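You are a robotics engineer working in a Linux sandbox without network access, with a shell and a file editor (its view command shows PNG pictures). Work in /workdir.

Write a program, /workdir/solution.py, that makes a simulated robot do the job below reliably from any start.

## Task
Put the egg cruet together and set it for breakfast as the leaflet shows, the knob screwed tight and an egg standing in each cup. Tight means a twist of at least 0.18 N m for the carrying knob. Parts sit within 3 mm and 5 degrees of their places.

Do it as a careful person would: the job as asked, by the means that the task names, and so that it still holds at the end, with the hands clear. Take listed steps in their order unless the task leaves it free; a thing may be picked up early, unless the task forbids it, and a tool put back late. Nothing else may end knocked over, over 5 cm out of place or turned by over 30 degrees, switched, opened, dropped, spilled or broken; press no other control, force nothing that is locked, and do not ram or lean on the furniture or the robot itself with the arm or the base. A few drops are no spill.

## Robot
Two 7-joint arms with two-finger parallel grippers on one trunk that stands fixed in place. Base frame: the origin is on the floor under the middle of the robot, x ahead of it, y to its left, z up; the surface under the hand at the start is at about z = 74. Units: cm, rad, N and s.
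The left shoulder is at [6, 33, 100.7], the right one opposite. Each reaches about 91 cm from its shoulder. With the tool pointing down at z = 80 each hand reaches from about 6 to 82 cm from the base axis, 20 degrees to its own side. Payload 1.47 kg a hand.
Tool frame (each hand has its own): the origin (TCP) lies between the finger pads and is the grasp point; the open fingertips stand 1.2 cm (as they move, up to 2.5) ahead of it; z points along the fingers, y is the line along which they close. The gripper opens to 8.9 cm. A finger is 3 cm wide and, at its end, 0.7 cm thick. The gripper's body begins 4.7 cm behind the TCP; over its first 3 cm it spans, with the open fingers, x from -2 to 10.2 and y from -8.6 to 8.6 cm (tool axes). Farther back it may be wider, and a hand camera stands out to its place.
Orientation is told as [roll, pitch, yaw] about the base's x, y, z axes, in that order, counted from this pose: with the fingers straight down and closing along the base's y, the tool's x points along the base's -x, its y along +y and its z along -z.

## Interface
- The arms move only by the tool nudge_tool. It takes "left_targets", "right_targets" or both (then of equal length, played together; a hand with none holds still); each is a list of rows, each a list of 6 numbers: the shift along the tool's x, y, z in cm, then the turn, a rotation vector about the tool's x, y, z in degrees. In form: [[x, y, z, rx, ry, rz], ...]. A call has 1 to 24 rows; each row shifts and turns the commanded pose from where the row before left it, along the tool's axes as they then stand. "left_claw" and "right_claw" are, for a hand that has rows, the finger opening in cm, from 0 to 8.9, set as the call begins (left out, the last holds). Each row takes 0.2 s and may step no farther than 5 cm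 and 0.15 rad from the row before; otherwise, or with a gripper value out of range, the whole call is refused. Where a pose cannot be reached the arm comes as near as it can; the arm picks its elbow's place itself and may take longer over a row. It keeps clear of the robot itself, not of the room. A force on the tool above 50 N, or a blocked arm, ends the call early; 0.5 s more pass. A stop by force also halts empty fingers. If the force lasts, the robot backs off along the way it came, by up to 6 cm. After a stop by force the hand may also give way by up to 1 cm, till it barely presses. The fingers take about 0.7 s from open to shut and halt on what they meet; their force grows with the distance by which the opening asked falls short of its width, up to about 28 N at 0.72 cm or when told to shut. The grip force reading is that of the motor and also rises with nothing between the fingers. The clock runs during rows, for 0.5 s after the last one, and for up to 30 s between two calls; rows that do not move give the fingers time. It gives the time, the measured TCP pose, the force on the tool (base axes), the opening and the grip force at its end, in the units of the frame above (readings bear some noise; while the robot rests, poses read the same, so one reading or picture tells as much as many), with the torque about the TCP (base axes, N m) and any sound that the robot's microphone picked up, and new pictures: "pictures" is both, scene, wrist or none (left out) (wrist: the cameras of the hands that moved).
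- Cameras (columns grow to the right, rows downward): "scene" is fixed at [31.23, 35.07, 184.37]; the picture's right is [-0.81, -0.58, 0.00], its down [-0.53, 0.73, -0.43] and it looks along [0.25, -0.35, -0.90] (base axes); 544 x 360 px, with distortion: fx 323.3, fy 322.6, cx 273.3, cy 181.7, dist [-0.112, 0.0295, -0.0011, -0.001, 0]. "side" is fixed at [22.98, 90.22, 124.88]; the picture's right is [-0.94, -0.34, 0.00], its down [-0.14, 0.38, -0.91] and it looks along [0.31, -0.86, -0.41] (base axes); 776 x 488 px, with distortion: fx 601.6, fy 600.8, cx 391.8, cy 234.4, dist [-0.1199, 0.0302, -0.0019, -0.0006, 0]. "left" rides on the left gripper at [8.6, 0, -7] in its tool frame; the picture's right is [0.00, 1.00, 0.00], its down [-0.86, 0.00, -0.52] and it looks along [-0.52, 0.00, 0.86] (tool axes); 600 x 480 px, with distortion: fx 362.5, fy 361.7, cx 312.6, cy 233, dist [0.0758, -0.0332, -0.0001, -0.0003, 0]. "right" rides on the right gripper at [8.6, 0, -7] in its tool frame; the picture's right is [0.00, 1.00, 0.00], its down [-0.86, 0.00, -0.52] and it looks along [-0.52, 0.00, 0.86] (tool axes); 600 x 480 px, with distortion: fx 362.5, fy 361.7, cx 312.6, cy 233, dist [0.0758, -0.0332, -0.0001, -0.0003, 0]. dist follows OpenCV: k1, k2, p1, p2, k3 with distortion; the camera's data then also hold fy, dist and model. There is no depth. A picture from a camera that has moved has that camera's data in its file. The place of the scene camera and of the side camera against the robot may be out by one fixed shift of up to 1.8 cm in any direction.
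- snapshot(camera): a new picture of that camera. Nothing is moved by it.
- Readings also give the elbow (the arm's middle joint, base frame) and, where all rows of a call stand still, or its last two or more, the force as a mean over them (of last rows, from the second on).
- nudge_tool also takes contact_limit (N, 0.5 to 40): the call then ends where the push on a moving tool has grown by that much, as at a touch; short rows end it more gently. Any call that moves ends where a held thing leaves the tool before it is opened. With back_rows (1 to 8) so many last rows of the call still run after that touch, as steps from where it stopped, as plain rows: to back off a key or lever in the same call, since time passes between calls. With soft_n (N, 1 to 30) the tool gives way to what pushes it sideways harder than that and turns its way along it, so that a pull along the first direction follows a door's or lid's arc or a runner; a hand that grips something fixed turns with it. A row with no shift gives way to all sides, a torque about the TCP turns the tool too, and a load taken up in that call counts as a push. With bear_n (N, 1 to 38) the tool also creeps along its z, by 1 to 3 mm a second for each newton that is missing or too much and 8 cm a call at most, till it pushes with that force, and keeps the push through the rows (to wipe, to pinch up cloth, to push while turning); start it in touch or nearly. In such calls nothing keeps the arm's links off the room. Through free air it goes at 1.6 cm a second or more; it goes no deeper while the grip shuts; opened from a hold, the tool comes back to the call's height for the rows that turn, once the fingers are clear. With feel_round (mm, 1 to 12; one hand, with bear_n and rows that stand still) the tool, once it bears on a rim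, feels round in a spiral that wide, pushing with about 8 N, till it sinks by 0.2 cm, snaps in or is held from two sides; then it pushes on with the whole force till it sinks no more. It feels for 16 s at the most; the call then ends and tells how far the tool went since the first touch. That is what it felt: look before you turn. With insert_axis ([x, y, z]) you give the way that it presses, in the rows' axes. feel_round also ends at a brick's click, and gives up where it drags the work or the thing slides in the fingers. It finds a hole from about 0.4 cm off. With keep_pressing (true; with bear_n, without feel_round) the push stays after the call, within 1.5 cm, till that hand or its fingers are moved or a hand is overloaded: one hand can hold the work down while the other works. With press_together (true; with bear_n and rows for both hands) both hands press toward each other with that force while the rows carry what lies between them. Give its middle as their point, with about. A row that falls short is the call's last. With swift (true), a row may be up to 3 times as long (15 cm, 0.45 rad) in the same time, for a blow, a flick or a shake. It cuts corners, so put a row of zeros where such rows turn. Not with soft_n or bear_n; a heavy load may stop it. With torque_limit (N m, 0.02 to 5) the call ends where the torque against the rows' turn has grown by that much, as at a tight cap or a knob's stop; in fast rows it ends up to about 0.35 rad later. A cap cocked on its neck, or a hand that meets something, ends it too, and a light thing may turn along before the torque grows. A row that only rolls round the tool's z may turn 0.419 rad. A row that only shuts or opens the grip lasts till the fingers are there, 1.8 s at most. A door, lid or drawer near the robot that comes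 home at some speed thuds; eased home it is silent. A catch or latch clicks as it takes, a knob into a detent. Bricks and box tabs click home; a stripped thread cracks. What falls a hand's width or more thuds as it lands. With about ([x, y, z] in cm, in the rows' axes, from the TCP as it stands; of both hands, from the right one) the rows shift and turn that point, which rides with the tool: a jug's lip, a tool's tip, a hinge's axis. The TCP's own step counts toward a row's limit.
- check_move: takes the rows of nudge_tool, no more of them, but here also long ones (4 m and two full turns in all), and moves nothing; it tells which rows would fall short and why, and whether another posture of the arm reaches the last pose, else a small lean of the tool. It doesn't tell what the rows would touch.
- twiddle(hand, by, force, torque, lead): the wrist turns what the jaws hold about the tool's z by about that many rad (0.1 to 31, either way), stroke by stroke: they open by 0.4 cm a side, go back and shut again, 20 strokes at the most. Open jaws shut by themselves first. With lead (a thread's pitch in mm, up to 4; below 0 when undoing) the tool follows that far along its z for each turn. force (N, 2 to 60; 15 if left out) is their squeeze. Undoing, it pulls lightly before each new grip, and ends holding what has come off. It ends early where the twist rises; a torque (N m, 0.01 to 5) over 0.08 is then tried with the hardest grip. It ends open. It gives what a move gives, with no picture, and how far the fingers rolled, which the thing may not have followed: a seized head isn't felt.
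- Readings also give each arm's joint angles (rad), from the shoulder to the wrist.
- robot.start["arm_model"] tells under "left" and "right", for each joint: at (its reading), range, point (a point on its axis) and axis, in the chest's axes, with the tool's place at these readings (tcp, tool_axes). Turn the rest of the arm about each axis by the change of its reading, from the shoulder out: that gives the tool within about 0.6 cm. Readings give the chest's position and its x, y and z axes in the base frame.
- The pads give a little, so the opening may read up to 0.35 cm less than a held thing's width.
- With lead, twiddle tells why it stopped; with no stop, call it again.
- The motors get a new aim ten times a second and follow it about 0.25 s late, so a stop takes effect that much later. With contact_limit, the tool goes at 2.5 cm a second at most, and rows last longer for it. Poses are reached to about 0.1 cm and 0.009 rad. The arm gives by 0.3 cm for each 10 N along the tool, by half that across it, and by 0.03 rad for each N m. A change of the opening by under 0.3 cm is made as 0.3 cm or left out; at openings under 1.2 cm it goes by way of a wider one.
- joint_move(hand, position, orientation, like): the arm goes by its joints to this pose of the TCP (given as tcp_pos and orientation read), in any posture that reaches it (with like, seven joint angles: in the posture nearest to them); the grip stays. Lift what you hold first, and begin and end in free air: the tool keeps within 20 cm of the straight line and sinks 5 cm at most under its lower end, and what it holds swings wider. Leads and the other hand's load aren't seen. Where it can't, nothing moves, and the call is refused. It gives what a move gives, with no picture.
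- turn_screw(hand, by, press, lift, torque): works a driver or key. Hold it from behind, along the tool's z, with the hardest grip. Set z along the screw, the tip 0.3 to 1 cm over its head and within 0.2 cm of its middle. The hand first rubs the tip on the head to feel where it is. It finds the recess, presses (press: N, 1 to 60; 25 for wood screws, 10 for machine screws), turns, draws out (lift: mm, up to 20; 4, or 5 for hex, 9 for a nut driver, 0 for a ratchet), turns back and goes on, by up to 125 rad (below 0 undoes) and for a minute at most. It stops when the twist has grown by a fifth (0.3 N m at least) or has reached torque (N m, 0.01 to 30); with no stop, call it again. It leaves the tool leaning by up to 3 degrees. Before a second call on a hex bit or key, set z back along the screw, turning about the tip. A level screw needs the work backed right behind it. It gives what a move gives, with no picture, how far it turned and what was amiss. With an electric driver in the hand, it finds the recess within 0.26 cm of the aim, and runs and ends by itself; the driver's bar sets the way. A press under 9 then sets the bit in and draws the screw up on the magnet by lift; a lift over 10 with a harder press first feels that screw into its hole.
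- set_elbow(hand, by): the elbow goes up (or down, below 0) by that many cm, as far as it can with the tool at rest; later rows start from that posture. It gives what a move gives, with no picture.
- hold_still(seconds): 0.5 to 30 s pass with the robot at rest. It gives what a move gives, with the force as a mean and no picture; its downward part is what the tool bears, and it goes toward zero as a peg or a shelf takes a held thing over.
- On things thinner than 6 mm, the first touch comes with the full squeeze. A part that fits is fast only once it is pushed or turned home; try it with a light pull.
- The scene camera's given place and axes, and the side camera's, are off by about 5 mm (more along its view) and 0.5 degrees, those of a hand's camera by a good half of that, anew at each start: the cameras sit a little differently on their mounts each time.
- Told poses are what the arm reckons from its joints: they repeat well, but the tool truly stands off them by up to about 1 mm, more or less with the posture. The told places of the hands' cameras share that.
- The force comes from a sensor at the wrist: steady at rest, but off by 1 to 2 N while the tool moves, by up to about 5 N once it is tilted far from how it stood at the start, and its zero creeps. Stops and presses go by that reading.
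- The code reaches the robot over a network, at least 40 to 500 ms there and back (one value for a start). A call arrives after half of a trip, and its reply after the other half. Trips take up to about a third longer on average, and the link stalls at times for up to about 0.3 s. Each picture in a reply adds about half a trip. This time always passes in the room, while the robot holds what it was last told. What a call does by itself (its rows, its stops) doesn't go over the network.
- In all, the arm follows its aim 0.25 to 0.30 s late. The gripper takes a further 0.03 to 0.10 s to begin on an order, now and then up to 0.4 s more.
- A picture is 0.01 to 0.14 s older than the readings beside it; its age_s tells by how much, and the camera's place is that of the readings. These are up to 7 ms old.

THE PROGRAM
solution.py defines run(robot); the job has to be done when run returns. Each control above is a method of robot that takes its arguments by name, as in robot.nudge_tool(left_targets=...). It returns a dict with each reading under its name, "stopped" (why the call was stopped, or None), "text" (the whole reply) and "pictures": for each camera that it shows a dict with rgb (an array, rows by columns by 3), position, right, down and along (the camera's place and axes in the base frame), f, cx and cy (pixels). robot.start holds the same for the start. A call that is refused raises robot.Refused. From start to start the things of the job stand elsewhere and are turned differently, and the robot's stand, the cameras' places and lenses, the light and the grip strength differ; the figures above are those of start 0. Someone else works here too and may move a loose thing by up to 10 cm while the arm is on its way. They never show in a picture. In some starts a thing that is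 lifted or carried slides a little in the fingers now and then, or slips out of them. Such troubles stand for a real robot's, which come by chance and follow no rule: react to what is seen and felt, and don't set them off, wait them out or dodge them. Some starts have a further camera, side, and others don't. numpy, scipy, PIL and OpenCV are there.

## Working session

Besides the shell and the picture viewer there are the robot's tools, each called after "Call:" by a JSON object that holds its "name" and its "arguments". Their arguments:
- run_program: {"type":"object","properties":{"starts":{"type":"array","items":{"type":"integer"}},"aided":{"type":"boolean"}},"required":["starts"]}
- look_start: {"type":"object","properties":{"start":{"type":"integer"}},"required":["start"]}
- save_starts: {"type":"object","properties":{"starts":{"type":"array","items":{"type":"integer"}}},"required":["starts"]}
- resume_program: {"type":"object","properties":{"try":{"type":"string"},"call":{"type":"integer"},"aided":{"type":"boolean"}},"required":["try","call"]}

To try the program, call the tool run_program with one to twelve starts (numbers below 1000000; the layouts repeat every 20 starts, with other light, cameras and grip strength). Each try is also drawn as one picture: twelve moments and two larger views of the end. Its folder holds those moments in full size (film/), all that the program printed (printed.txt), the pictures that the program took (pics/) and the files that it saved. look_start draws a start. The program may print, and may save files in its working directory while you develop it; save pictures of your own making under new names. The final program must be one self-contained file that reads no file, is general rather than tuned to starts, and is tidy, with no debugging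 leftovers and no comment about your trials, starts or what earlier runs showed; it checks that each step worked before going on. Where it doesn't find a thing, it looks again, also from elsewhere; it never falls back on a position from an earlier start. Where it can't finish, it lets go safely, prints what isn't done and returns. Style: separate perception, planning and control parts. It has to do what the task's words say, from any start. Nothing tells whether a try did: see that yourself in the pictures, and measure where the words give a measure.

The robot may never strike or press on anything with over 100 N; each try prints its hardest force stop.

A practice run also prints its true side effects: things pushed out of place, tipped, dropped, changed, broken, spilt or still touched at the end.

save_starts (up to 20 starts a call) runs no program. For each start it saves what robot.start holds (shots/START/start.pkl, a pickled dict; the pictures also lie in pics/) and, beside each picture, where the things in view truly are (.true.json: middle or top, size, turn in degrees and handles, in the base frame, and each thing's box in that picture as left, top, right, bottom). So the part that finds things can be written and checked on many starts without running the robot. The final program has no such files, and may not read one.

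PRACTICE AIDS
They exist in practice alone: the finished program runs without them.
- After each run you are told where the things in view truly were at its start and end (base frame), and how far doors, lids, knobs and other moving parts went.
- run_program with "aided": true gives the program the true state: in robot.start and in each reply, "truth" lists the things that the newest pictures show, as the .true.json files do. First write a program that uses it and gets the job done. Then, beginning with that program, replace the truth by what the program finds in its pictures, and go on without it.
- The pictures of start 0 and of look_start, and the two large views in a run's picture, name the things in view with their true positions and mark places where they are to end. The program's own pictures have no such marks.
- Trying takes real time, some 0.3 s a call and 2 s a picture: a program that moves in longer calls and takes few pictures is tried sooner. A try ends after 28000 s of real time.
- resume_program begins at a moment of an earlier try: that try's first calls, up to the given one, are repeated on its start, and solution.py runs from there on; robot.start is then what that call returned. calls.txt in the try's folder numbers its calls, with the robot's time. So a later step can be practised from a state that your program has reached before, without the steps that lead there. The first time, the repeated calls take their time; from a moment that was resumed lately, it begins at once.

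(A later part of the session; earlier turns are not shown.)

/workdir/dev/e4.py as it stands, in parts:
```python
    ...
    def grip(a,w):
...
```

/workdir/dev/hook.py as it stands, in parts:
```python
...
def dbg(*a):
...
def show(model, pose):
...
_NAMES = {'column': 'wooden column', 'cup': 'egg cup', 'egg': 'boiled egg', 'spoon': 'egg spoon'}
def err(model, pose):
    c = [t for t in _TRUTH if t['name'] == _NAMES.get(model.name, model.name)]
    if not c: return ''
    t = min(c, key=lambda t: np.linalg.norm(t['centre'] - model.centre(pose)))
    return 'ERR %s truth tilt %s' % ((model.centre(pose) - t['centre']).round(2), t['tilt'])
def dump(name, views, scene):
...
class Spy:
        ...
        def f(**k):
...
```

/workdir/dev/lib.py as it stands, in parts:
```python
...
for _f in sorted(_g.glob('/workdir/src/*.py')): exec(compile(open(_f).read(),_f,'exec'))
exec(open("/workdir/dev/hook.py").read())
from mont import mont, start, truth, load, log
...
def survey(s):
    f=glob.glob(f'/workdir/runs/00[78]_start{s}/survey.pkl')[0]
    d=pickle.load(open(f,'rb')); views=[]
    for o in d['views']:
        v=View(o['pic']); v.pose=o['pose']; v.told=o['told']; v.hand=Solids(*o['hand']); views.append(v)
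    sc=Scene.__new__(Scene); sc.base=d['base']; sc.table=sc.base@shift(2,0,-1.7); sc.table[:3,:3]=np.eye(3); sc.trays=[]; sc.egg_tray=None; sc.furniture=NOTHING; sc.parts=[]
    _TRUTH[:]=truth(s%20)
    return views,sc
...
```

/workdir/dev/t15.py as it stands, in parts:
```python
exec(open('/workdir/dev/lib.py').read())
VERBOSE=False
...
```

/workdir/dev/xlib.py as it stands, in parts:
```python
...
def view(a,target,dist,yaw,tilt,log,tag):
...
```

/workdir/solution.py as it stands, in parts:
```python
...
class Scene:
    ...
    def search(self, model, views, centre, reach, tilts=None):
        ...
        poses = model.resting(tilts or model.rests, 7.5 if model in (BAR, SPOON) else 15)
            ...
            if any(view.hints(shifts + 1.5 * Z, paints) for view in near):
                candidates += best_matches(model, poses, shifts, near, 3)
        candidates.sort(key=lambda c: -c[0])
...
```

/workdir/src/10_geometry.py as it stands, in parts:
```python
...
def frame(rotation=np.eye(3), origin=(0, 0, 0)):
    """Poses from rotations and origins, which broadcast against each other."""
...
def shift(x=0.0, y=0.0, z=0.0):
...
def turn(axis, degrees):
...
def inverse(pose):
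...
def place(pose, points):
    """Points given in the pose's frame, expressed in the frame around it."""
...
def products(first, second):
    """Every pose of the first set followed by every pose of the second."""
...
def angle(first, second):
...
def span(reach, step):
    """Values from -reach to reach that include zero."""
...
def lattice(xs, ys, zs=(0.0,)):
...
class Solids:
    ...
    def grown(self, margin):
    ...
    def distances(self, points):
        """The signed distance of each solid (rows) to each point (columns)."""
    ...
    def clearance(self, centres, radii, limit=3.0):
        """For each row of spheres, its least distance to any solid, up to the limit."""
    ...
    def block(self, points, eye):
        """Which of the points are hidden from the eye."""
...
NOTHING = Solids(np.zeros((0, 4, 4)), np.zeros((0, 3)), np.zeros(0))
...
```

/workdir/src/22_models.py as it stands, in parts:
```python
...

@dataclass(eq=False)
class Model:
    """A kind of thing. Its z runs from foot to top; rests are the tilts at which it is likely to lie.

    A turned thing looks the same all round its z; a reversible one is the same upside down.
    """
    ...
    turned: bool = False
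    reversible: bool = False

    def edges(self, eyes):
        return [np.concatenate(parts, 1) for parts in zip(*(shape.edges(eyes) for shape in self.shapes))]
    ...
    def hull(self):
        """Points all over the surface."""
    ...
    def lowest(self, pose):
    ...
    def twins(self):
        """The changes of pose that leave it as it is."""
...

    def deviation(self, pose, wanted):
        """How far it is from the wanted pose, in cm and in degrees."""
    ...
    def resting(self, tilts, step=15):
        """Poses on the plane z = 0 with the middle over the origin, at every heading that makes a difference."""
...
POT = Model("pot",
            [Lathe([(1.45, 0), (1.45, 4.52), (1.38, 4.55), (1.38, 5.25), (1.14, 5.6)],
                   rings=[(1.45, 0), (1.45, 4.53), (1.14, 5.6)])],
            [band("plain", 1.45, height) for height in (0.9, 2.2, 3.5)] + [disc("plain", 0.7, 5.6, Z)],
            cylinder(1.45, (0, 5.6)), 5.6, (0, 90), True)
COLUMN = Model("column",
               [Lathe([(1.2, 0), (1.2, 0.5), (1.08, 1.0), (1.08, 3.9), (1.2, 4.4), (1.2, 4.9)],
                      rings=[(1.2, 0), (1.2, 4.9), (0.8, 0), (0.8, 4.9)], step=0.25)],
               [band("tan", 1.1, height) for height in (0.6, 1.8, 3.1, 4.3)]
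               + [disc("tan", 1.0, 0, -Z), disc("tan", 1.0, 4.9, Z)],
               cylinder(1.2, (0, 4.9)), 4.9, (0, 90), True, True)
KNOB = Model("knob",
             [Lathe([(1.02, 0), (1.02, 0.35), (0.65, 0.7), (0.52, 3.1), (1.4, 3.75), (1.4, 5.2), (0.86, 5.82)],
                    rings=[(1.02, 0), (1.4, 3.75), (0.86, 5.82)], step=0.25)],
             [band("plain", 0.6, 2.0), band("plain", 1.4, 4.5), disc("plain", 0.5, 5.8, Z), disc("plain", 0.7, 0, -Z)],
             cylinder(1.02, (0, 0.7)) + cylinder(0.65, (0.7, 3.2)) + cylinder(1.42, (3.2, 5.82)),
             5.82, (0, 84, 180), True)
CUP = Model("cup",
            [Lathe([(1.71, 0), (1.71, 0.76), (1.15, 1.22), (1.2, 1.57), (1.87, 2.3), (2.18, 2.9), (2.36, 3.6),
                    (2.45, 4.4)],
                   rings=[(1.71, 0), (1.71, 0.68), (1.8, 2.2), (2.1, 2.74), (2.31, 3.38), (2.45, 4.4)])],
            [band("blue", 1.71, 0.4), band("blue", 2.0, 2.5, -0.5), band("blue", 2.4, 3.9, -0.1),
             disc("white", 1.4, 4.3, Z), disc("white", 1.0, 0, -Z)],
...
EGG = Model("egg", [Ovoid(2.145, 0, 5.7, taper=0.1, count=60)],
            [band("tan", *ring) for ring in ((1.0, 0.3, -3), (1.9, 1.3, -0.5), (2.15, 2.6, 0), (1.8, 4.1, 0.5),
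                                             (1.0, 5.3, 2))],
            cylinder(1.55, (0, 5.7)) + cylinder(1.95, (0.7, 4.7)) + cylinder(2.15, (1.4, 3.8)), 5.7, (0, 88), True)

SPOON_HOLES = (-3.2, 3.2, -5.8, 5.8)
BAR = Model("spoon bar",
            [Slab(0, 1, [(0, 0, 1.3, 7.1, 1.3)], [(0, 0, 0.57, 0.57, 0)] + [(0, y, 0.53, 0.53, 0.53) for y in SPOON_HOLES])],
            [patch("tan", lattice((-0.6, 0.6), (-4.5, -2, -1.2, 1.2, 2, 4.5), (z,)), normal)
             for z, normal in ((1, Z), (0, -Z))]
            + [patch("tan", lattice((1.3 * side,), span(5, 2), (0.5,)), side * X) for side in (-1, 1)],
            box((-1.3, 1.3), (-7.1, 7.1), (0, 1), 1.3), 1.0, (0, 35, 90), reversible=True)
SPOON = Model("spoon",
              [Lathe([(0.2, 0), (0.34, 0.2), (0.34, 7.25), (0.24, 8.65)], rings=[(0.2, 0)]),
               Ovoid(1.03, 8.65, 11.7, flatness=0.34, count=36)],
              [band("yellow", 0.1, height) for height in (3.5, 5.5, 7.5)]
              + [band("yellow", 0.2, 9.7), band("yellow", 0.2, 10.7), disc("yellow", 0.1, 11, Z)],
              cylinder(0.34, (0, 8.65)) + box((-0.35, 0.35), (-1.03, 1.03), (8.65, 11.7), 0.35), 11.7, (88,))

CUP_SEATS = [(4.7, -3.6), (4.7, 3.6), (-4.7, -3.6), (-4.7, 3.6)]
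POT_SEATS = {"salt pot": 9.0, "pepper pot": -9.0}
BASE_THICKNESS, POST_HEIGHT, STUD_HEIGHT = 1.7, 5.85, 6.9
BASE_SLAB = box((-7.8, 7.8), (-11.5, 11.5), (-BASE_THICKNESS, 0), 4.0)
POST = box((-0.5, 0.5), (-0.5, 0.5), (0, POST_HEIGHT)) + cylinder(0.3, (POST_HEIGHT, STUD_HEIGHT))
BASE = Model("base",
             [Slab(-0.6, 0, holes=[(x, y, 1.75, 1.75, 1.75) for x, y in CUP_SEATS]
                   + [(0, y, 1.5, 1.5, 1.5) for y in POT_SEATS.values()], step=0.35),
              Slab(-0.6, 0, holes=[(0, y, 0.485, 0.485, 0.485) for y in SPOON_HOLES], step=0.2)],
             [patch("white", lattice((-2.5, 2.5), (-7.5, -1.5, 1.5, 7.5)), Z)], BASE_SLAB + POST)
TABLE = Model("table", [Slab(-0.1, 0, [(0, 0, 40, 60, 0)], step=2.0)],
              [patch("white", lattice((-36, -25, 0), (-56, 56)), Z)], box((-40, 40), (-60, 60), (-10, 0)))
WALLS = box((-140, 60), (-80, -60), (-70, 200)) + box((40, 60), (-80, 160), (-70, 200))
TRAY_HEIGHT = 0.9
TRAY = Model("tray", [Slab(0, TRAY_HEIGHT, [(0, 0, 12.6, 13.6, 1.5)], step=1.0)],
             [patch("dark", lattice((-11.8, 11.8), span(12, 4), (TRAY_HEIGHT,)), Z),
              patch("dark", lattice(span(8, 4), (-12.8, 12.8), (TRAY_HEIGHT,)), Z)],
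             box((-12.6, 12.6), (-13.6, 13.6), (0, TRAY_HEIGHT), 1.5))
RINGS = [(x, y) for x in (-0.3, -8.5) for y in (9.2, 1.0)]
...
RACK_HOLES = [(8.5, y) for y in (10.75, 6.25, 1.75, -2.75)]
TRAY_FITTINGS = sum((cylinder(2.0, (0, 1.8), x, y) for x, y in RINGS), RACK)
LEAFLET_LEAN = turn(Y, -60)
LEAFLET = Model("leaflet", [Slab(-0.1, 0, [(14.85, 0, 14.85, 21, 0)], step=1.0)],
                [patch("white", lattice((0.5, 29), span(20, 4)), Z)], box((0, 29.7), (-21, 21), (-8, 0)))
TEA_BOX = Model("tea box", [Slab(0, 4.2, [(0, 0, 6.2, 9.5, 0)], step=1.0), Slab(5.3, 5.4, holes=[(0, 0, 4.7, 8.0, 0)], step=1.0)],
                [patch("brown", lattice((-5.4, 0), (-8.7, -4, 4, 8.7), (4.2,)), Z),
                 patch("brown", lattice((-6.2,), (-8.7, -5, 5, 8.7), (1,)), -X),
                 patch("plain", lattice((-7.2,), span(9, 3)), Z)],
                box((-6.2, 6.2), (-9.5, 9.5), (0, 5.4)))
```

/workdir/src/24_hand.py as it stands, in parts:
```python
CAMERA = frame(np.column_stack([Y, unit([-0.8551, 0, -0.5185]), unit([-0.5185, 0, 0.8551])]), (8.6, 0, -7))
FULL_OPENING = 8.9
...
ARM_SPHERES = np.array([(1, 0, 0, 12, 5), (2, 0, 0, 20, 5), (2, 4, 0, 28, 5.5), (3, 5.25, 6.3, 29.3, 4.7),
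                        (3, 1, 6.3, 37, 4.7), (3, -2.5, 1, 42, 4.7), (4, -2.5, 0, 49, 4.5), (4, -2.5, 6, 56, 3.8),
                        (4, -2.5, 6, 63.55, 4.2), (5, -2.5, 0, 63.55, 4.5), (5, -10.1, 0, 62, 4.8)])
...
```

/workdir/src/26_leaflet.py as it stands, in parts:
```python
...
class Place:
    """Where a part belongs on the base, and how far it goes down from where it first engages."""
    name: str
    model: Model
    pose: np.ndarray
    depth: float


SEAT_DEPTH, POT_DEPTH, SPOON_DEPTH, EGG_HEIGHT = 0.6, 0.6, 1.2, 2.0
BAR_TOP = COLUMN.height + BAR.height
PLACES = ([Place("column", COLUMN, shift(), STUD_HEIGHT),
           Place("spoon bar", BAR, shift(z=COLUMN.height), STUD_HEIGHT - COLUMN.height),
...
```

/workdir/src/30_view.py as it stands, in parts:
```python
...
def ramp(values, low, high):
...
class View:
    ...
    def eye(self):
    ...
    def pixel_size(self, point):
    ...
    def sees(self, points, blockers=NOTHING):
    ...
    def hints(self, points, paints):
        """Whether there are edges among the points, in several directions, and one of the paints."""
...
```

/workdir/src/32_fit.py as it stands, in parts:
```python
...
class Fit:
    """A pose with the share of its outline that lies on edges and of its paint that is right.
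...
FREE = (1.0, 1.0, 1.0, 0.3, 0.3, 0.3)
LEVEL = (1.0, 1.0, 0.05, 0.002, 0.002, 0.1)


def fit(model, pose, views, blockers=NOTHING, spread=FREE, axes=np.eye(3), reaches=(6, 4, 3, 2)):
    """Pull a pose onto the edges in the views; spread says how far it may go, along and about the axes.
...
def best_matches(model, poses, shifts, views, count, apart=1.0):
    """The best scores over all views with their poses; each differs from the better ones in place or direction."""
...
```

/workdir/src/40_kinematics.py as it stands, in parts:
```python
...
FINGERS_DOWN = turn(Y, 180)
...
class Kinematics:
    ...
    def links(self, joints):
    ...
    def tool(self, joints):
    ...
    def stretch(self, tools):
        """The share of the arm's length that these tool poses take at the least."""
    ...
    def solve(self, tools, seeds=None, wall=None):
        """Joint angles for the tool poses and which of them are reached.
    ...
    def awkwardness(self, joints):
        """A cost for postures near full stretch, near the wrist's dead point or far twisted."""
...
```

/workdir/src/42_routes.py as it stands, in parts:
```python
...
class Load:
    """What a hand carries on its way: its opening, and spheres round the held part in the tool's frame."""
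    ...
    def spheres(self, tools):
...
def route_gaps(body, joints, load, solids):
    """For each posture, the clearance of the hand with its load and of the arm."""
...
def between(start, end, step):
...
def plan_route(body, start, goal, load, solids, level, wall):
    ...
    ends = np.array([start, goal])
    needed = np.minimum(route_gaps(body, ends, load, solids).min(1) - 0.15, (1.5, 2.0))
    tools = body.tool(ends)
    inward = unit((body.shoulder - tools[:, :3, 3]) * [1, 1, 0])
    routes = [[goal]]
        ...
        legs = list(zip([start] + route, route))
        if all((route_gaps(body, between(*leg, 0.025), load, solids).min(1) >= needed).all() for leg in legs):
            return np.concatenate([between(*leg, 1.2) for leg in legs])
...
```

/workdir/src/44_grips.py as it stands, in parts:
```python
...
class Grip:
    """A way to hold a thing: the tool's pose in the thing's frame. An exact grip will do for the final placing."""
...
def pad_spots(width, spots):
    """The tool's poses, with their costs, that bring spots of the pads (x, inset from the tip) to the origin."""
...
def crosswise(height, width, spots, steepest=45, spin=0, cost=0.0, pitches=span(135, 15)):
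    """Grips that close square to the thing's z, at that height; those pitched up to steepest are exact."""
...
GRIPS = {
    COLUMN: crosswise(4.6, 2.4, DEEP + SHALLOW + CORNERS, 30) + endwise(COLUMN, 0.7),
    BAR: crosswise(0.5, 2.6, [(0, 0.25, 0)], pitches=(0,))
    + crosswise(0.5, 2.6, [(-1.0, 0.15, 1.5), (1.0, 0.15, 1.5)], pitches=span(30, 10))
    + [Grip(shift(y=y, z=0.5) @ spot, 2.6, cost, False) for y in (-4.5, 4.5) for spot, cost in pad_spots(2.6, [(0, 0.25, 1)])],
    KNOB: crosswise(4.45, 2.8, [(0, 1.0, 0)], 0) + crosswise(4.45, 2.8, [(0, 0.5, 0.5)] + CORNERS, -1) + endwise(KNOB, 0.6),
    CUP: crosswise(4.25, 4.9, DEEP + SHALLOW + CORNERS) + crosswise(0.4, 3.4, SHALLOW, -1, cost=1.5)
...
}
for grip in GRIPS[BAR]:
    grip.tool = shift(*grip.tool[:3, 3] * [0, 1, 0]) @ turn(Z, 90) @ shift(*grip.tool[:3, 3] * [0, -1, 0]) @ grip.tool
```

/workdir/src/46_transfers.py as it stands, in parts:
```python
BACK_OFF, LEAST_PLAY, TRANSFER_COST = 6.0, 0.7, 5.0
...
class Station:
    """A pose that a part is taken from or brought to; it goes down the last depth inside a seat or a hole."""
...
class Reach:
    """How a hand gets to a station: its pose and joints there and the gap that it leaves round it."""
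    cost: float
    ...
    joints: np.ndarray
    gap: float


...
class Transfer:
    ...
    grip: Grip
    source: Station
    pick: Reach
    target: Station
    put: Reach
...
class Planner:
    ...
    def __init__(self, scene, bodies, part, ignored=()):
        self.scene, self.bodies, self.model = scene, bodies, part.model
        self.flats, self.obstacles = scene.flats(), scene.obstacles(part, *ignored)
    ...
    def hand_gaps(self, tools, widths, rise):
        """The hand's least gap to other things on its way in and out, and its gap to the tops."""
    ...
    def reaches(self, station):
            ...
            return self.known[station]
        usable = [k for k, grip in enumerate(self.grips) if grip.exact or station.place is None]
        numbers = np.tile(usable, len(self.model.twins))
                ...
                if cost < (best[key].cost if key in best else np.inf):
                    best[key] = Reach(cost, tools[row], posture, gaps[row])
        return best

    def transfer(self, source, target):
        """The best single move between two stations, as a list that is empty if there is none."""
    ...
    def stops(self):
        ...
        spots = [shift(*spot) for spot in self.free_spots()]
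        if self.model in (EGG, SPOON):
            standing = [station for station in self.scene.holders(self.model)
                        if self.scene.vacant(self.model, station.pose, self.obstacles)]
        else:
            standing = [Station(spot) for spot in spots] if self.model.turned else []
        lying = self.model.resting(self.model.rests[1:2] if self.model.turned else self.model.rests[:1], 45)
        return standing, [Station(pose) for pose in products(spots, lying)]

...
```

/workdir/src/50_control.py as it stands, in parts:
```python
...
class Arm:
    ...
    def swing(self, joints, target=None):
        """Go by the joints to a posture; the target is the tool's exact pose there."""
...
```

```bash
cd /workdir; python - <<'E'
p='src/44_grips.py'; s=open(p).read()
a=s.index('    BAR: crosswise'); b=s.index('    KNOB: crosswise')
s=s[:a]+'''    BAR: crosswise(0.5, 2.6, [(0, 0.25, 0)], spin=90, pitches=(0,))
    + crosswise(0.5, 2.6, [(-1.0, 0.15, 1.5), (1.0, 0.15, 1.5)], spin=90, pitches=span(30, 10))
    + [Grip(shift(y=y, z=0.5) @ turn(Z, 90) @ spot, 2.6, cost, False)
       for y in (-4.5, 4.5) for spot, cost in pad_spots(2.6, [(0, 0.25, 1)])],
'''+s[b:]
s=s[:s.index('for grip in GRIPS[BAR]')]+'\n\n'
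open(p,'w').write(s)

p='src/26_leaflet.py'; s=open(p).read()
s=s.replace('''    """Where a part belongs on the base, and how far it goes down from where it first engages."""
    name: str
    model: Model
    pose: np.ndarray
    depth: float
''','''    """A pose for a part, which goes down the last depth into a seat or a hole. The leaflet's places have names."""
    model: Model
    pose: np.ndarray
    depth: float = 0.0
    name: str = ""

    @property
    def rise(self):
        """How high above it a part is free to be carried."""
        return max(self.depth + 2.5, 5.0)

    def at(self, pose):
        return Place(self.model, pose @ self.pose, self.depth, self.name)
''')
a=s.index('PLACES = ')
s=s[:a]+'''LEAFLET_STEPS = (
    [Place(COLUMN, shift(), STUD_HEIGHT, "column"),
     Place(BAR, shift(z=COLUMN.height), STUD_HEIGHT - COLUMN.height, "spoon bar"),
     Place(KNOB, shift(z=BAR_TOP), STUD_HEIGHT - BAR_TOP, "knob")]
    + [Place(CUP, shift(x, y, -SEAT_DEPTH), SEAT_DEPTH, f"cup {k + 1}") for k, (x, y) in enumerate(CUP_SEATS)]
    + [Place(EGG, shift(x, y, EGG_HEIGHT - SEAT_DEPTH), CUP.height - EGG_HEIGHT, f"egg {k + 1}")
       for k, (x, y) in enumerate(CUP_SEATS)]
    + [Place(POT, shift(0, y, -POT_DEPTH), POT_DEPTH, name) for name, y in POT_SEATS.items()]
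    + [Place(SPOON, shift(0, y, -SPOON_DEPTH), BAR_TOP + SPOON_DEPTH, f"spoon {k + 1}") for k, y in enumerate(SPOON_HOLES)])
TRAY_HOLDERS = ([Place(EGG, shift(x, y, TRAY_HEIGHT + 0.2), 0.7) for x, y in RINGS]
                + [Place(SPOON, shift(x, y, TRAY_HEIGHT), 2.8) for x, y in RACK_HOLES])


'''
open(p,'w').write(s)

p='src/46_transfers.py'; s=open(p).read()
a=s.index('@dataclass(eq=False)\nclass Station'); b=s.index('@dataclass\nclass Reach')
s=s[:a]+s[b:]
s=s.replace('''    """How a hand gets to a station: its pose and joints there and the gap that it leaves round it."""''','''    """How a hand stands at a place: the tool's pose and the arm's joints."""''').replace('    gap: float\n','')
s=s.replace(', posture, gaps[row])',', posture)').replace('source: Station','source: Place').replace('target: Station','target: Place')
s=s.replace('station.place is None','not station.name')
s=s.replace('''        if self.model in (EGG, SPOON):
            standing = [station for station in self.scene.holders(self.model)
                        if self.scene.vacant(self.model, station.pose, self.obstacles)]
        else:
            standing = [Station(spot) for spot in spots] if self.model.turned else []''','''        standing = [holder for holder in self.scene.holders
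                    if holder.model is self.model and self.scene.vacant(holder, self.part)]
        if self.model is SPOON:
            standing += [Place(SPOON, holder.pose @ turn(Z, 90), holder.depth) for holder in standing]
        if self.model.stands:
            standing = [Place(self.model, spot) for spot in spots]''')
s=s.replace('[Station(pose) for pose','[Place(self.model, pose) for pose').replace('self.scene, self.bodies, self.model = scene, bodies, part.model','self.scene, self.bodies, self.part, self.model = scene, bodies, part, part.model')
s=s.replace('''    def transfer(self''','''    def opening(self, grip, reach, station):
        """The opening that leaves most room both to the part and to its neighbours."""
        plays = np.array([2.4, 1.8, 1.2, LEAST_PLAY])
        gaps, _ = self.hand_gaps(np.tile(reach.tool, (len(plays), 1, 1)), grip.width + plays, station.rise)
        return grip.width + plays[np.minimum(gaps, plays / 2).argmax()]

    def transfer(self''')
s+='''def viewpoints(scene, body, joints, part, count=2):
    """Tool poses and postures from which a hand's camera has a part well in sight, and what they cost together."""
    leans = np.concatenate([np.eye(4)[None], products(turn(Z, np.arange(0, 360, 45)), turn(Y, (20, 40)))])
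    spots = products(products(leans, FINGERS_DOWN @ turn(Z, np.arange(0, 360, 45))), shift(z=(-11, -15, -20)))
    tools, blockers = shift(*part.centre) @ spots, scene.obstacles(part)
    solids = scene.flats() + scene.obstacles()
    tools = tools[(body.stretch(tools) < 0.99) & (solids.clearance(*Load(FULL_OPENING).spheres(tools)) > 2.5)]
    if not len(tools):
        return [], np.inf
    postures, fine = body.solve(tools, wall=scene.wall)
    fine &= solids.clearance(body.spheres(body.links(postures)), ARM_SPHERES[:, 4]) > 2.5
    rays = place(tools, CAMERA[:3, 3]) - part.centre
    points = place(part.pose, part.model.hull[::len(part.model.hull) // 40])
    blockers = blockers[blockers.distances(part.centre)[:, 0] < 14]
    hidden = np.array([blockers.block(points, part.centre + ray).mean() for ray in rays])
    costs = np.where(fine, 0.7 * body.awkwardness(postures) + 4 * hidden + np.abs(angle(rays, Z) - 42) / 25
                     + 0.15 * (np.linalg.norm(rays, axis=1) - 20), np.inf)
    chosen, total = [], 0
    for _ in range(count):
        ranks = costs + 0.1 * np.abs(postures - joints).sum(1)
        best = ranks.argmin()
        if np.isfinite(costs[best]):
            chosen.append((tools[best], postures[best]))
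        total, joints = total + costs[best], postures[best]
        costs += 4 * (1 - np.sin(np.radians(angle(rays * [1, 1, 0], rays[best] * [1, 1, 0])))) \\
            + 3 * ramp(-angle(rays, rays[best]), -50, -20)
    return chosen, total


'''
open(p,'w').write(s)

p='src/22_models.py'; s=open(p).read()
s=s.replace("    reversible: bool = False\n","    reversible: bool = False\n    stands: bool = True\n")
s=s.replace("A turned thing looks the same all round its z; a reversible one is the same upside down.","A turned thing looks the same all round its z, a reversible one is the same upside down,\n    and one that stands can be left on its foot on a flat top.")
s=s.replace("5.7, (0, 88), True)","5.7, (0, 88), True,\n            stands=False)").replace("11.7, (88,))","11.7, (88,), stands=False)")
s=s.replace("    def deviation(",'''    def levelled(self, pose):
        """The same pose, for a turned thing with its y level."""
        heading = np.degrees(np.arctan2(pose[1, 2], pose[0, 2]))
        return shift(*pose[:3, 3]) @ turn(Z, heading) @ turn(Y, angle(pose[:3, 2], Z)) if self.turned else pose

    def deviation(''')
open(p,'w').write(s)

p='src/42_routes.py'; s=open(p).read()
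s=s.replace('''    needed = np.minimum(route_gaps(body, ends, load, solids).min(1) - 0.15, (1.5, 2.0))
    tools = body.tool(ends)
''','''    tools, end_gaps = body.tool(ends), route_gaps(body, ends, load, solids)

    def clear(postures):
        away = np.linalg.norm(body.tool(postures)[:, None, :3, 3] - tools[:, :3, 3], axis=2)
        needed = (end_gaps[:, None] - 0.15 + 0.12 * np.maximum(away - 2, 0)).min(2)
        return (route_gaps(body, postures, load, solids) >= np.minimum(needed, [[1.8], [2.0]])).all()

''').replace("all((route_gaps(body, between(*leg, 0.025), load, solids).min(1) >= needed).all() for leg in legs)","all(clear(between(*leg, 0.025)) for leg in legs)")
open(p,'w').write(s)
E
cat > src/34_scene.py <<'E'
@dataclass(eq=False)
class Part:
    """A loose thing, with the views that show it where it is now and how well it fits them."""
    model: Model
    pose: np.ndarray
    views: list = field(default_factory=list)
    quality: float = 0.0

    @property
    def centre(self):
        return self.model.centre(self.pose)


STOCK = {BAR: 1, SPOON: 4, EGG: 4, CUP: 4, COLUMN: 1, POT: 2, KNOB: 1}
SURE, LIKELY, DOUBTFUL = 0.5, 0.38, 0.25


class Scene:
    """What is known of the table and of everything on it."""

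    def __init__(self, views):
        guesses = shift(61, 4, 74 + BASE_THICKNESS) @ turn(Z, span(8, 4))
        fits = [fit(BASE, pose, [view], spread=LEVEL) for view in views for _, pose in
                best_matches(BASE, guesses, lattice(span(16, 0.3), span(20, 0.3)), [view], 1)]
        best = max(fits, key=lambda f: f.quality)
        self.set_base(best.pose if best.quality > SURE else guesses[len(guesses) // 2])
        self.base_seen = best.quality > SURE
        self.trays, self.holders, self.parts = [], [], []
        self.furniture = NOTHING

    def set_base(self, pose):
        """The base stands near the table's middle."""
        self.base = pose
        self.table = shift(*pose[:3, 3]) @ shift(x=2, z=-BASE_THICKNESS)
        self.places = [step.at(pose) for step in LEAFLET_STEPS]

    @property
    def level(self):
        return self.table[2, 3]

    @property
    def wall(self):
        """The y of the wall at the table's right edge."""
        return place(self.table, -60 * Y)[1]

    def flats(self):
        """The tops that things rest on."""
        return sum((TRAY.solids.at(tray) for tray in self.trays), TABLE.solids.at(self.table) + BASE_SLAB.at(self.base))

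    def obstacles(self, *without):
        return sum((part.model.solids.at(part.pose) for part in self.parts if part not in without),
                   self.furniture + WALLS.at(self.table) + POST.at(self.base))

    def ground(self, points):
        """The height of the flat top under each point."""
        flats = self.flats()
        over = flats.distances(points * [1, 1, 0] + (self.level + 0.4) * Z) < 0
        return np.where(over, flats.poses[:, 2, 3:] + flats.halves[:, 2:], self.level).max(0)

    def seat_of(self, model, pose):
        """The leaflet's place or the holder that a part at this pose is in, or nearly, if there is one."""
        for seat in self.places + self.holders:
            way = model.centre(pose) - model.centre(seat.pose)
            if seat.model is model and np.hypot(*way[:2]) < 1.2 and -1 < way[2] < seat.depth + 1:
                return seat
        return None

    def vacant(self, holder, newcomer):
        middle = holder.model.centre(holder.pose)
        return all(np.hypot(*(part.centre - middle)[:2]) > 4.3 for part in self.parts if part is not newcomer)

    # ---- the things that stay where they are ----

    def find_fixture(self, model, poses, shifts, views, spread=LEVEL):
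        fits = [fit(model, pose, views, spread=spread) for _, pose in best_matches(model, poses, shifts, views, 3)]
        return max(fits, key=lambda f: f.quality, default=Fit(poses[0]))

    def find_table(self, views):
        found = self.find_fixture(TABLE, self.table[None], lattice((0,), span(5, 0.2)), views,
                                  (0.1, 1, 0.02, 1e-3, 1e-3, 1e-3))
        dbg('table', self.table[:3, 3], found.pose[:3, 3], found.outline, found.paint)  #DBG
        if found.outline > SURE:
            self.table = found.pose

    def find_fixtures(self, views):
        """The trays beside the base, and the leaflet and the tea box behind it."""
        x, y = self.base[:2, 3]
        for side in (1, -1):
            tray = self.find_fixture(TRAY, shift(x + 2, y + 28 * side, self.level) @ turn(Z, span(10, 2)),
                                     lattice(span(7, 0.4), span(7, 0.4)), views)
            if tray.quality > DOUBTFUL:
                self.trays.append(tray.pose)
                if side < 0:
                    self.furniture += TRAY_FITTINGS.at(tray.pose)
                    self.holders = [holder.at(tray.pose) for holder in TRAY_HOLDERS]
        leaflet = self.find_fixture(LEAFLET, shift(x + 19, y, self.level + 0.1) @ turn(Z, span(10, 1.5)) @ LEAFLET_LEAN,
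                                    lattice(span(6, 0.3), span(10, 0.4)), views)
        tea_box = self.find_fixture(TEA_BOX, shift(x + 28, y + 41, self.level) @ turn(Z, span(35, 5)),
                                    lattice(span(5, 0.4), span(10, 0.4)), views)
        dbg('teabox', (inverse(self.base) @ tea_box.pose)[:2, 3], np.degrees(np.arcsin(tea_box.pose[1, 0])), tea_box.outline, tea_box.paint)  #DBG
        self.furniture += LEAFLET.solids.at(leaflet.pose) + TEA_BOX.solids.at(tea_box.pose).grown(0.5)

    # ---- the parts ----

    def nearest_views(self, views, point, count=3):
        """The views that have the point best in sight, the best one last."""
        seeing = [view for view in views if view.sees(point + lattice(span(2, 2), span(2, 2))).any()]
        return sorted(seeing, key=lambda view: view.pixel_size(point) * (2 - view.sees(point[None])[0]))[:count][::-1]

    def settle(self, model, pose, views, blockers, reaches=(8, 6, 4, 3, 2)):
        """Fit a part; a thing with a flat foot that is nearly upright on a top or in its seat stands squarely there."""
        found = fit(model, pose, views, blockers, reaches=reaches)
        if model.reversible and found.pose[2, 2] < 0:
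            found.pose = found.pose @ model.twins[-1]
        centre, seat = model.centre(found.pose), self.seat_of(model, found.pose)
        floors = [self.ground(centre[None])[0]] + ([seat.pose[2, 3]] if seat else [])
        upright = swing(found.pose[:3, 2], Z)[:3, :3] @ found.pose[:3, :3]
        squares = [fit(model, frame(upright, (*centre[:2], floor)), views, blockers, SQUARE, reaches=(6, 4, 3, 2))
                   for floor in floors if model.stands and angle(found.pose[:3, 2], Z) < 7
                   and abs(centre[2] - model.height / 2 - floor) < 0.7]
        square = max(squares, key=lambda f: f.quality, default=Fit(pose))
        return square if squares and square.quality > found.quality - 0.07 else found

    def plausible(self, model, pose, blockers):
        """Whether a part at this pose is low enough to be supported and is not inside anything."""
        core = model.centre(pose) + 0.6 * (place(pose, model.hull[::23]) - model.centre(pose))
        height = model.lowest(pose) - self.level
        rivals = [part for part in self.parts if part.model is model and np.linalg.norm(part.centre - model.centre(pose)) < 1.5]
        return not rivals if self.seat_of(model, pose) else \
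            -0.7 < height < 9 and (blockers.distances(core).min(0) < -0.1).mean() < 0.3

    def locate(self, part, views):
        """Fit a part anew near where it was; tells whether the views show it there."""
        model, blockers = part.model, self.obstacles(part)
        guesses = [part.pose] + [part.pose @ shift(z=model.height) @ turn(Y, 180)] * (model in (EGG, POT))
        swivels = shift(*part.centre) @ turn(Z, span(20, 10)) @ shift(*-part.centre) @ part.pose
        guesses += [pose for _, pose in best_matches(model, swivels, lattice(span(2, 0.2), span(2, 0.2), span(0.5, 0.5)),
                                                     views, 2, apart=0.5)]
        found = max((self.settle(model, guess, views, blockers) for guess in guesses), key=lambda f: f.quality)
        dbg('locate', model.name, show(model, found.pose), 'q %.2f %.2f %.1f' % (found.outline, found.paint, found.sight), err(model, found.pose))  #DBG
        if found.quality > LIKELY:
            part.pose, part.views, part.quality = model.levelled(found.pose), views, found.quality
        return found.quality > LIKELY

    def search(self, model, views, tilts):
        """Sightings of a model on the flat tops, in holders and in the leaflet's places."""
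        poses = model.resting(tilts, 7.5 if model in (BAR, SPOON) else 15)
        paints = np.unique(np.concatenate(model.spots)[:, 6]).astype(int)
        tile, blockers, candidates = lattice(span(3.6, 0.4), span(3.6, 0.4)), self.obstacles(), []
        for corner in lattice(span(38, 7.6), span(53, 7.6)):
            shifts = (self.table[:3, 3] + corner + tile) * [1, 1, 0]
            shifts[:, 2] = self.ground(shifts)
            shifts = shifts[blockers.distances(shifts + 2.2 * Z).min(0) > -0.3]
            near = self.nearest_views(views, shifts.mean(0) + 2 * Z) if len(shifts) else []
            if any(view.hints(shifts + 1.5 * Z, paints) for view in near):
                candidates += best_matches(model, poses, shifts, near, 2)
        candidates.sort(key=lambda c: -c[0])
        guesses = [pose for score, pose in candidates[:12 + 2 * STOCK[model]] if score > 0.45 * candidates[0][0]]
        for seat in self.holders + self.places:
            if seat.model is model:
                near = self.nearest_views(views, model.centre(seat.pose))
                guesses += [pose for score, pose in best_matches(model, seat.pose[None], tile / 4.5, near, 1) if score > 0.15]
        sightings = []
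        for pose in guesses:
            near = self.nearest_views(views, model.centre(pose), 4)
            found = self.settle(model, pose, near, blockers) if near else Fit(pose)
            if found.quality > DOUBTFUL:
                sightings.append(Part(model, model.levelled(found.pose), near, found.quality))
        return sightings

    def missing(self, model):
        return STOCK[model] - sum(part.model is model for part in self.parts)

    def adopt(self, sightings, least):
        for part in sorted(sightings, key=lambda part: -part.quality):
            if self.missing(part.model) and part.quality > least and self.plausible(part.model, part.pose, self.obstacles()):
                self.parts.append(part)
                dbg('found', part.model.name, show(part.model, part.pose), 'q %.2f' % part.quality, err(part.model, part.pose))  #DBG

    def find_parts(self, views):
        """Take up the missing parts that show clearly; gives the doubtful sightings of the rest, the best first."""
        sightings = []
        for tilts in (None, (30, 60, 120, 150)):
            for model in filter(self.missing, STOCK):
                sightings += self.search(model, views, tilts or model.rests)
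                self.adopt(sightings, SURE)
        return sorted((part for part in sightings if self.missing(part.model)), key=lambda part: -part.quality)


E
python - <<'E'
p='/workdir/src/32_fit.py'; s=open(p).read()
s=s.replace("LEVEL = (1.0, 1.0, 0.05, 0.002, 0.002, 0.1)\n","LEVEL = (1.0, 1.0, 0.05, 0.002, 0.002, 0.1)\nSQUARE = (1.0, 1.0, 0.01, 0.002, 0.002, 0.1)\n")
open(p,'w').write(s)
p='/workdir/dev/lib.py'; s=open(p).read()
s=s.replace("sc.base=d['base']; sc.table=sc.base@shift(2,0,-1.7); sc.table[:3,:3]=np.eye(3); sc.trays=[]; sc.egg_tray=None;","sc.set_base(d['base']); sc.trays=[]; sc.holders=[];")
open(p,'w').write(s)
p='/workdir/dev/hook.py'; s=open(p).read()
s=s.replace("c = [t for t in _TRUTH if t['name'] == _NAMES.get(model.name, model.name)]","c = [t for t in _TRUTH if t['name'].endswith(model.name)]")
open(p,'w').write(s)
E
cat > dev/t14.py <<'E'
exec(open('/workdir/dev/lib.py').read())
import sys,time
VERBOSE=False
for s in map(int,sys.argv[1:]):
    views,sc=survey(s)
    t0=time.time(); sc.find_fixtures(views); doubt=sc.find_parts(views)
    print('==',s,len(sc.parts),'%.0fs'%(time.time()-t0), [(p.model.name,show(p.model,p.pose),'%.2f'%p.quality) for p in doubt if sc.plausible(p.model,p.pose,sc.obstacles())][:3])
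    for p in sc.parts:
        c=[t for t in _TRUTH if t['name'].endswith(p.model.name)]
        if c:
            t=min(c,key=lambda t:np.linalg.norm(t['centre']-p.centre)); e=p.centre-t['centre']
            bad=np.linalg.norm(e)>0.5 or abs(angle(p.pose[:3,2],Z)-t['tilt'])>10
            if bad: print('   BAD',p.model.name,show(p.model,p.pose),'%.2f'%p.quality,e.round(2),t['tilt'])
    sc.adopt(doubt,0.29)
    pickle.dump(dict(base=sc.base,trays=sc.trays,furn=(sc.furniture.poses,sc.furniture.halves,sc.furniture.roundings),parts=[(p.model.name,p.pose) for p in sc.parts]),open(f'/workdir/tmp/scene{s}.pkl','wb'))
E
cd dev; (python t14.py $(seq 20 29) > ../tmp/o1.txt 2>&1 & python t14.py $(seq 30 39) > ../tmp/o2.txt 2>&1; wait); cat ../tmp/o1.txt ../tmp/o2.txt | cut -c1-220
```

```text
== 20 17 18s []
== 21 16 24s [('knob', '[62.87 -5.93 77.04] t151 h-56', '0.46'), ('knob', '[80.87 21.07 75.47] t88 h-90', '0.39'), ('knob', '[ 64.99 -16.85  77.03] t175 h79', '0.39')]
== 22 16 20s [('pot', '[53.42  1.09 78.5 ] t0 h125', '0.37'), ('pot', '[61.97 -5.4  78.12] t28 h140', '0.37'), ('pot', '[62.47 -0.12 78.01] t32 h-105', '0.36')]
== 23 16 23s [('knob', '[57.69 33.92 75.93] t83 h67', '0.50'), ('knob', '[84.25  7.85 77.58] t34 h-112', '0.41'), ('knob', '[57.78 33.96 76.95] t65 h71', '0.38')]
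== 24 17 18s []
== 25 16 22s [('knob', '[75.96 16.71 75.38] t86 h90', '0.48'), ('knob', '[75.97 16.71 75.37] t86 h90', '0.48'), ('knob', '[ 58.08 -10.91  76.84] t150 h-63', '0.43')]
== 26 15 26s [('cup', '[65.89 36.43 76.96] t0 h-146', '0.48'), ('cup', '[64.77 26.66 76.96] t0 h-159', '0.44'), ('cup', '[64.72 26.68 76.97] t8 h-2', '0.44')]
== 27 15 30s [('cup', '[61.32 28.81 76.94] t0 h-58', '0.50'), ('knob', '[71.16 22.49 75.92] t70 h62', '0.48'), ('knob', '[58.2  -1.02 76.92] t153 h-61', '0.46')]
== 28 16 22s [('knob', '[59.73 20.04 76.21] t83 h-130', '0.48'), ('knob', '[ 57.89 -10.97  76.95] t152 h-52', '0.48'), ('knob', '[58.25  6.5  77.93] t179 h-144', '0.38')]
== 29 16 22s [('pot', '[ 69.88 -41.37  77.64] t0 h178', '0.45'), ('pot', '[ 58.31 -11.57  77.94] t0 h172', '0.36'), ('pot', '[ 58.31 -11.57  77.94] t0 h172', '0.36')]
== 30 17 16s []
== 31 16 27s [('knob', '[58.23 -1.05 76.88] t152 h-54', '0.47'), ('knob', '[59.19 28.24 76.7 ] t94 h-82', '0.41'), ('knob', '[59.32 26.58 77.75] t177 h41', '0.35')]
   BAD pot [ 76.26 -13.16  76.62] t121 h-179 0.57 [ 0.16 -0.06 -0.08] 54
== 32 17 16s []
== 33 16 22s [('cup', '[60.03 14.07 76.88] t0 h-71', '0.50'), ('cup', '[60.35 14.22 76.91] t15 h-147', '0.42'), ('cup', '[59.94 13.25 77.14] t21 h92', '0.27')]
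== 34 16 23s [('pot', '[ 53.85 -38.73  77.58] t0 h-70', '0.46'), ('pot', '[ 55.23 -10.04  75.55] t90 h-1', '0.42'), ('pot', '[58.42 11.6  78.55] t0 h-117', '0.39')]
   BAD cup [57.34 19.38 76.97] t0 h-72 0.53 [ 0.04  0.48 -0.13] 0
== 35 17 16s []
== 36 17 21s []
== 37 16 31s [('knob', '[69.03 23.4  75.87] t69 h85', '0.50'), ('knob', '[63.04 -1.08 76.85] t152 h-51', '0.48'), ('knob', '[69.05 23.4  75.97] t68 h85', '0.48')]
   BAD pot [ 81.92 -18.51  76.01] t61 h2 0.61 [ 0.22 -0.11 -0.49] 62
== 38 17 17s []
== 39 16 22s [('knob', '[62.97 -6.16 76.9 ] t153 h-51', '0.50'), ('knob', '[77.22 21.12 76.16] t82 h61', '0.48'), ('knob', '[77.2  21.12 76.15] t83 h62', '0.47')]
```

```bash
cd /workdir; python - <<'E'
p='src/34_scene.py'; s=open(p).read()
s=s.replace('''        core = model.centre(pose) + 0.6 * (place(pose, model.hull[::23]) - model.centre(pose))
        height = model.lowest(pose) - self.level
        rivals = [part for part in self.parts if part.model is model and np.linalg.norm(part.centre - model.centre(pose)) < 1.5]
        return not rivals if self.seat_of(model, pose) else \\
            -0.7 < height < 9 and (blockers.distances(core).min(0) < -0.1).mean() < 0.3
''','''        centre, surface = model.centre(pose), place(pose, model.hull[::23])
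        if self.seat_of(model, pose):
            return all(np.linalg.norm(part.centre - centre) > 1.5 for part in self.parts if part.model is model)
        inside = self.obstacles().distances(centre + 0.6 * (surface - centre)).min(0) < -0.1
        return -0.7 < (surface[:, 2] - self.ground(surface)).min() < 8 and inside.mean() < 0.3
''').replace("def plausible(self, model, pose, blockers)","def plausible(self, model, pose)").replace("self.plausible(part.model, part.pose, self.obstacles())","self.plausible(part.model, part.pose)")
s=s.replace('''        candidates.sort(key=lambda c: -c[0])
        guesses = [pose for score, pose in candidates[:12 + 2 * STOCK[model]] if score > 0.45 * candidates[0][0]]
''','''        candidates.sort(key=lambda c: -c[0])
        guesses = [pose for score, pose in candidates if score > 0.45 * candidates[0][0]]
        on_base = [BASE_SLAB.at(self.base).distances(model.centre(pose))[0, 0] < 3.2 for pose in guesses]
        guesses = [pose for pose, on in zip(guesses, on_base) if on][:4] \\
            + [pose for pose, on in zip(guesses, on_base) if not on][:12 + 2 * STOCK[model]]
''').replace("candidates += best_matches(model, poses, shifts, near, 2)","candidates += best_matches(model, poses, shifts, near, 3)")
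s=s.replace("            if found.quality > DOUBTFUL:\n                sightings","            if found.quality > DOUBTFUL and self.plausible(model, found.pose):\n                sightings")
open(p,'w').write(s)
E
cd dev; sed -i 's/p.pose,sc.obstacles())/p.pose)/' t14.py; (python t14.py $(seq 20 29) > ../tmp/o1.txt 2>&1 & python t14.py $(seq 30 39) > ../tmp/o2.txt 2>&1; wait); cat ../tmp/o1.txt ../tmp/o2.txt | cut -c1-220
```

```text
== 20 17 18s []
== 21 16 22s [('knob', '[80.87 21.07 75.47] t88 h-90', '0.39'), ('knob', '[85.32  8.87 76.84] t37 h-81', '0.37'), ('knob', '[80.48 20.79 76.32] t116 h-77', '0.33')]
== 22 16 23s [('pot', '[53.42  1.09 78.5 ] t0 h137', '0.38'), ('pot', '[53.42  1.09 78.5 ] t0 h125', '0.37'), ('pot', '[58.35  6.53 78.5 ] t0 h-125', '0.35')]
== 23 16 24s [('knob', '[57.69 33.92 75.93] t83 h67', '0.50'), ('knob', '[84.25  7.85 77.58] t34 h-112', '0.41'), ('knob', '[ 66.81 -25.21  76.03] t69 h-173', '0.40')]
== 24 17 18s []
== 25 16 22s [('knob', '[75.96 16.71 75.38] t86 h90', '0.48'), ('knob', '[75.97 16.71 75.37] t86 h90', '0.48'), ('knob', '[76.02 16.93 76.11] t67 h88', '0.37')]
== 26 15 25s [('cup', '[65.89 36.43 76.96] t0 h-146', '0.48'), ('cup', '[64.77 26.66 76.96] t0 h-159', '0.44'), ('cup', '[64.72 26.68 76.97] t8 h-2', '0.44')]
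== 27 15 30s [('cup', '[61.32 28.81 76.94] t0 h-58', '0.50'), ('knob', '[71.16 22.49 75.92] t70 h62', '0.48'), ('knob', '[71.29 22.3  75.96] t74 h66', '0.43')]
== 28 16 24s [('knob', '[59.84 20.16 76.42] t91 h-131', '0.49'), ('knob', '[59.73 20.04 76.21] t83 h-130', '0.48'), ('knob', '[59.16 18.57 77.66] t158 h127', '0.33')]
== 29 16 22s [('pot', '[ 69.88 -41.37  77.64] t0 h178', '0.45'), ('pot', '[ 58.31 -11.57  77.94] t0 h172', '0.36'), ('pot', '[ 58.31 -11.57  77.94] t0 h172', '0.36')]
== 30 17 16s []
== 31 16 27s [('knob', '[59.19 28.24 76.7 ] t94 h-82', '0.41'), ('knob', '[59.32 26.58 77.75] t177 h41', '0.35'), ('knob', '[59.17 28.15 76.96] t59 h-83', '0.34')]
   BAD pot [ 76.26 -13.16  76.62] t121 h-179 0.57 [ 0.16 -0.06 -0.08] 54
== 32 17 19s []
== 33 16 24s [('cup', '[60.03 14.07 76.88] t0 h-71', '0.50'), ('cup', '[60.35 14.22 76.91] t15 h-147', '0.42'), ('cup', '[59.94 13.25 77.14] t21 h92', '0.27')]
== 34 16 22s [('pot', '[ 53.85 -38.73  77.58] t0 h-70', '0.46'), ('pot', '[58.42 11.6  78.55] t0 h-117', '0.39'), ('pot', '[58.42 11.6  78.55] t0 h-117', '0.39')]
   BAD cup [57.34 19.38 76.97] t0 h-72 0.53 [ 0.04  0.48 -0.13] 0
== 35 17 17s []
== 36 17 18s []
== 37 16 30s [('knob', '[69.03 23.4  75.87] t69 h85', '0.50'), ('knob', '[69.05 23.4  75.97] t68 h85', '0.48'), ('knob', '[69.09 23.17 76.13] t77 h85', '0.44')]
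   BAD pot [ 81.92 -18.51  76.01] t61 h2 0.61 [ 0.22 -0.11 -0.49] 62
== 38 17 17s []
== 39 16 24s [('knob', '[77.22 21.12 76.16] t82 h61', '0.48'), ('knob', '[77.2  21.12 76.15] t83 h62', '0.47'), ('knob', '[77.24 21.21 77.19] t67 h57', '0.31')]
```

```bash
cd /workdir/dev; cat > t15.py <<'E'
exec(open('/workdir/dev/lib.py').read())
VERBOSE=False
views,sc=survey(22); sc.find_fixtures(views); sc.find_parts(views)
print([show(p.model,p.pose) for p in sc.parts if p.model is POT])
for c in ([64.3,-47.4,75.4],[64.1,-19.3,77.7]):
    c=np.array(c); near=sc.nearest_views(views,c)
    sh=c*[1,1,0]+lattice(span(3.6,.4),span(3.6,.4)); sh[:,2]=sc.ground(sh)
    for scr,p in best_matches(POT,POT.resting((0,90)),sh,near,3):
        f=sc.settle(POT,p,sc.nearest_views(views,c,4),sc.obstacles(*[q for q in sc.parts if q.model is POT]))
        print('%.2f'%scr,show(POT,p),show(POT,f.pose),'%.2f'%f.quality,sc.plausible(POT,f.pose))
E
python t15.py
```

```text
['[ 64.4  -47.37  75.33] t87 h-89']
0.63 [ 64.3  -47.4   75.44] t90 h-90 [ 64.4  -47.37  75.33] t87 h-89 0.78 False
0.53 [ 64.3  -47.4   75.44] t90 h90 [ 64.35 -47.3   75.53] t91 h91 0.58 False
0.50 [ 64.3  -46.2   75.44] t90 h90 [ 64.38 -46.24  75.32] t91 h91 0.58 False
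0.57 [ 64.1  -19.3   77.49] t0 h0 [ 64.24 -19.29  77.49] t0 h-49 0.60 True
0.34 [ 67.7  -18.9   76.13] t90 h180 [ 68.09 -18.85  75.53] t91 h180 0.25 True
0.33 [ 60.5  -15.7   75.44] t90 h180 [ 60.42 -15.8   74.84] t90 h-180 0.27 True
```

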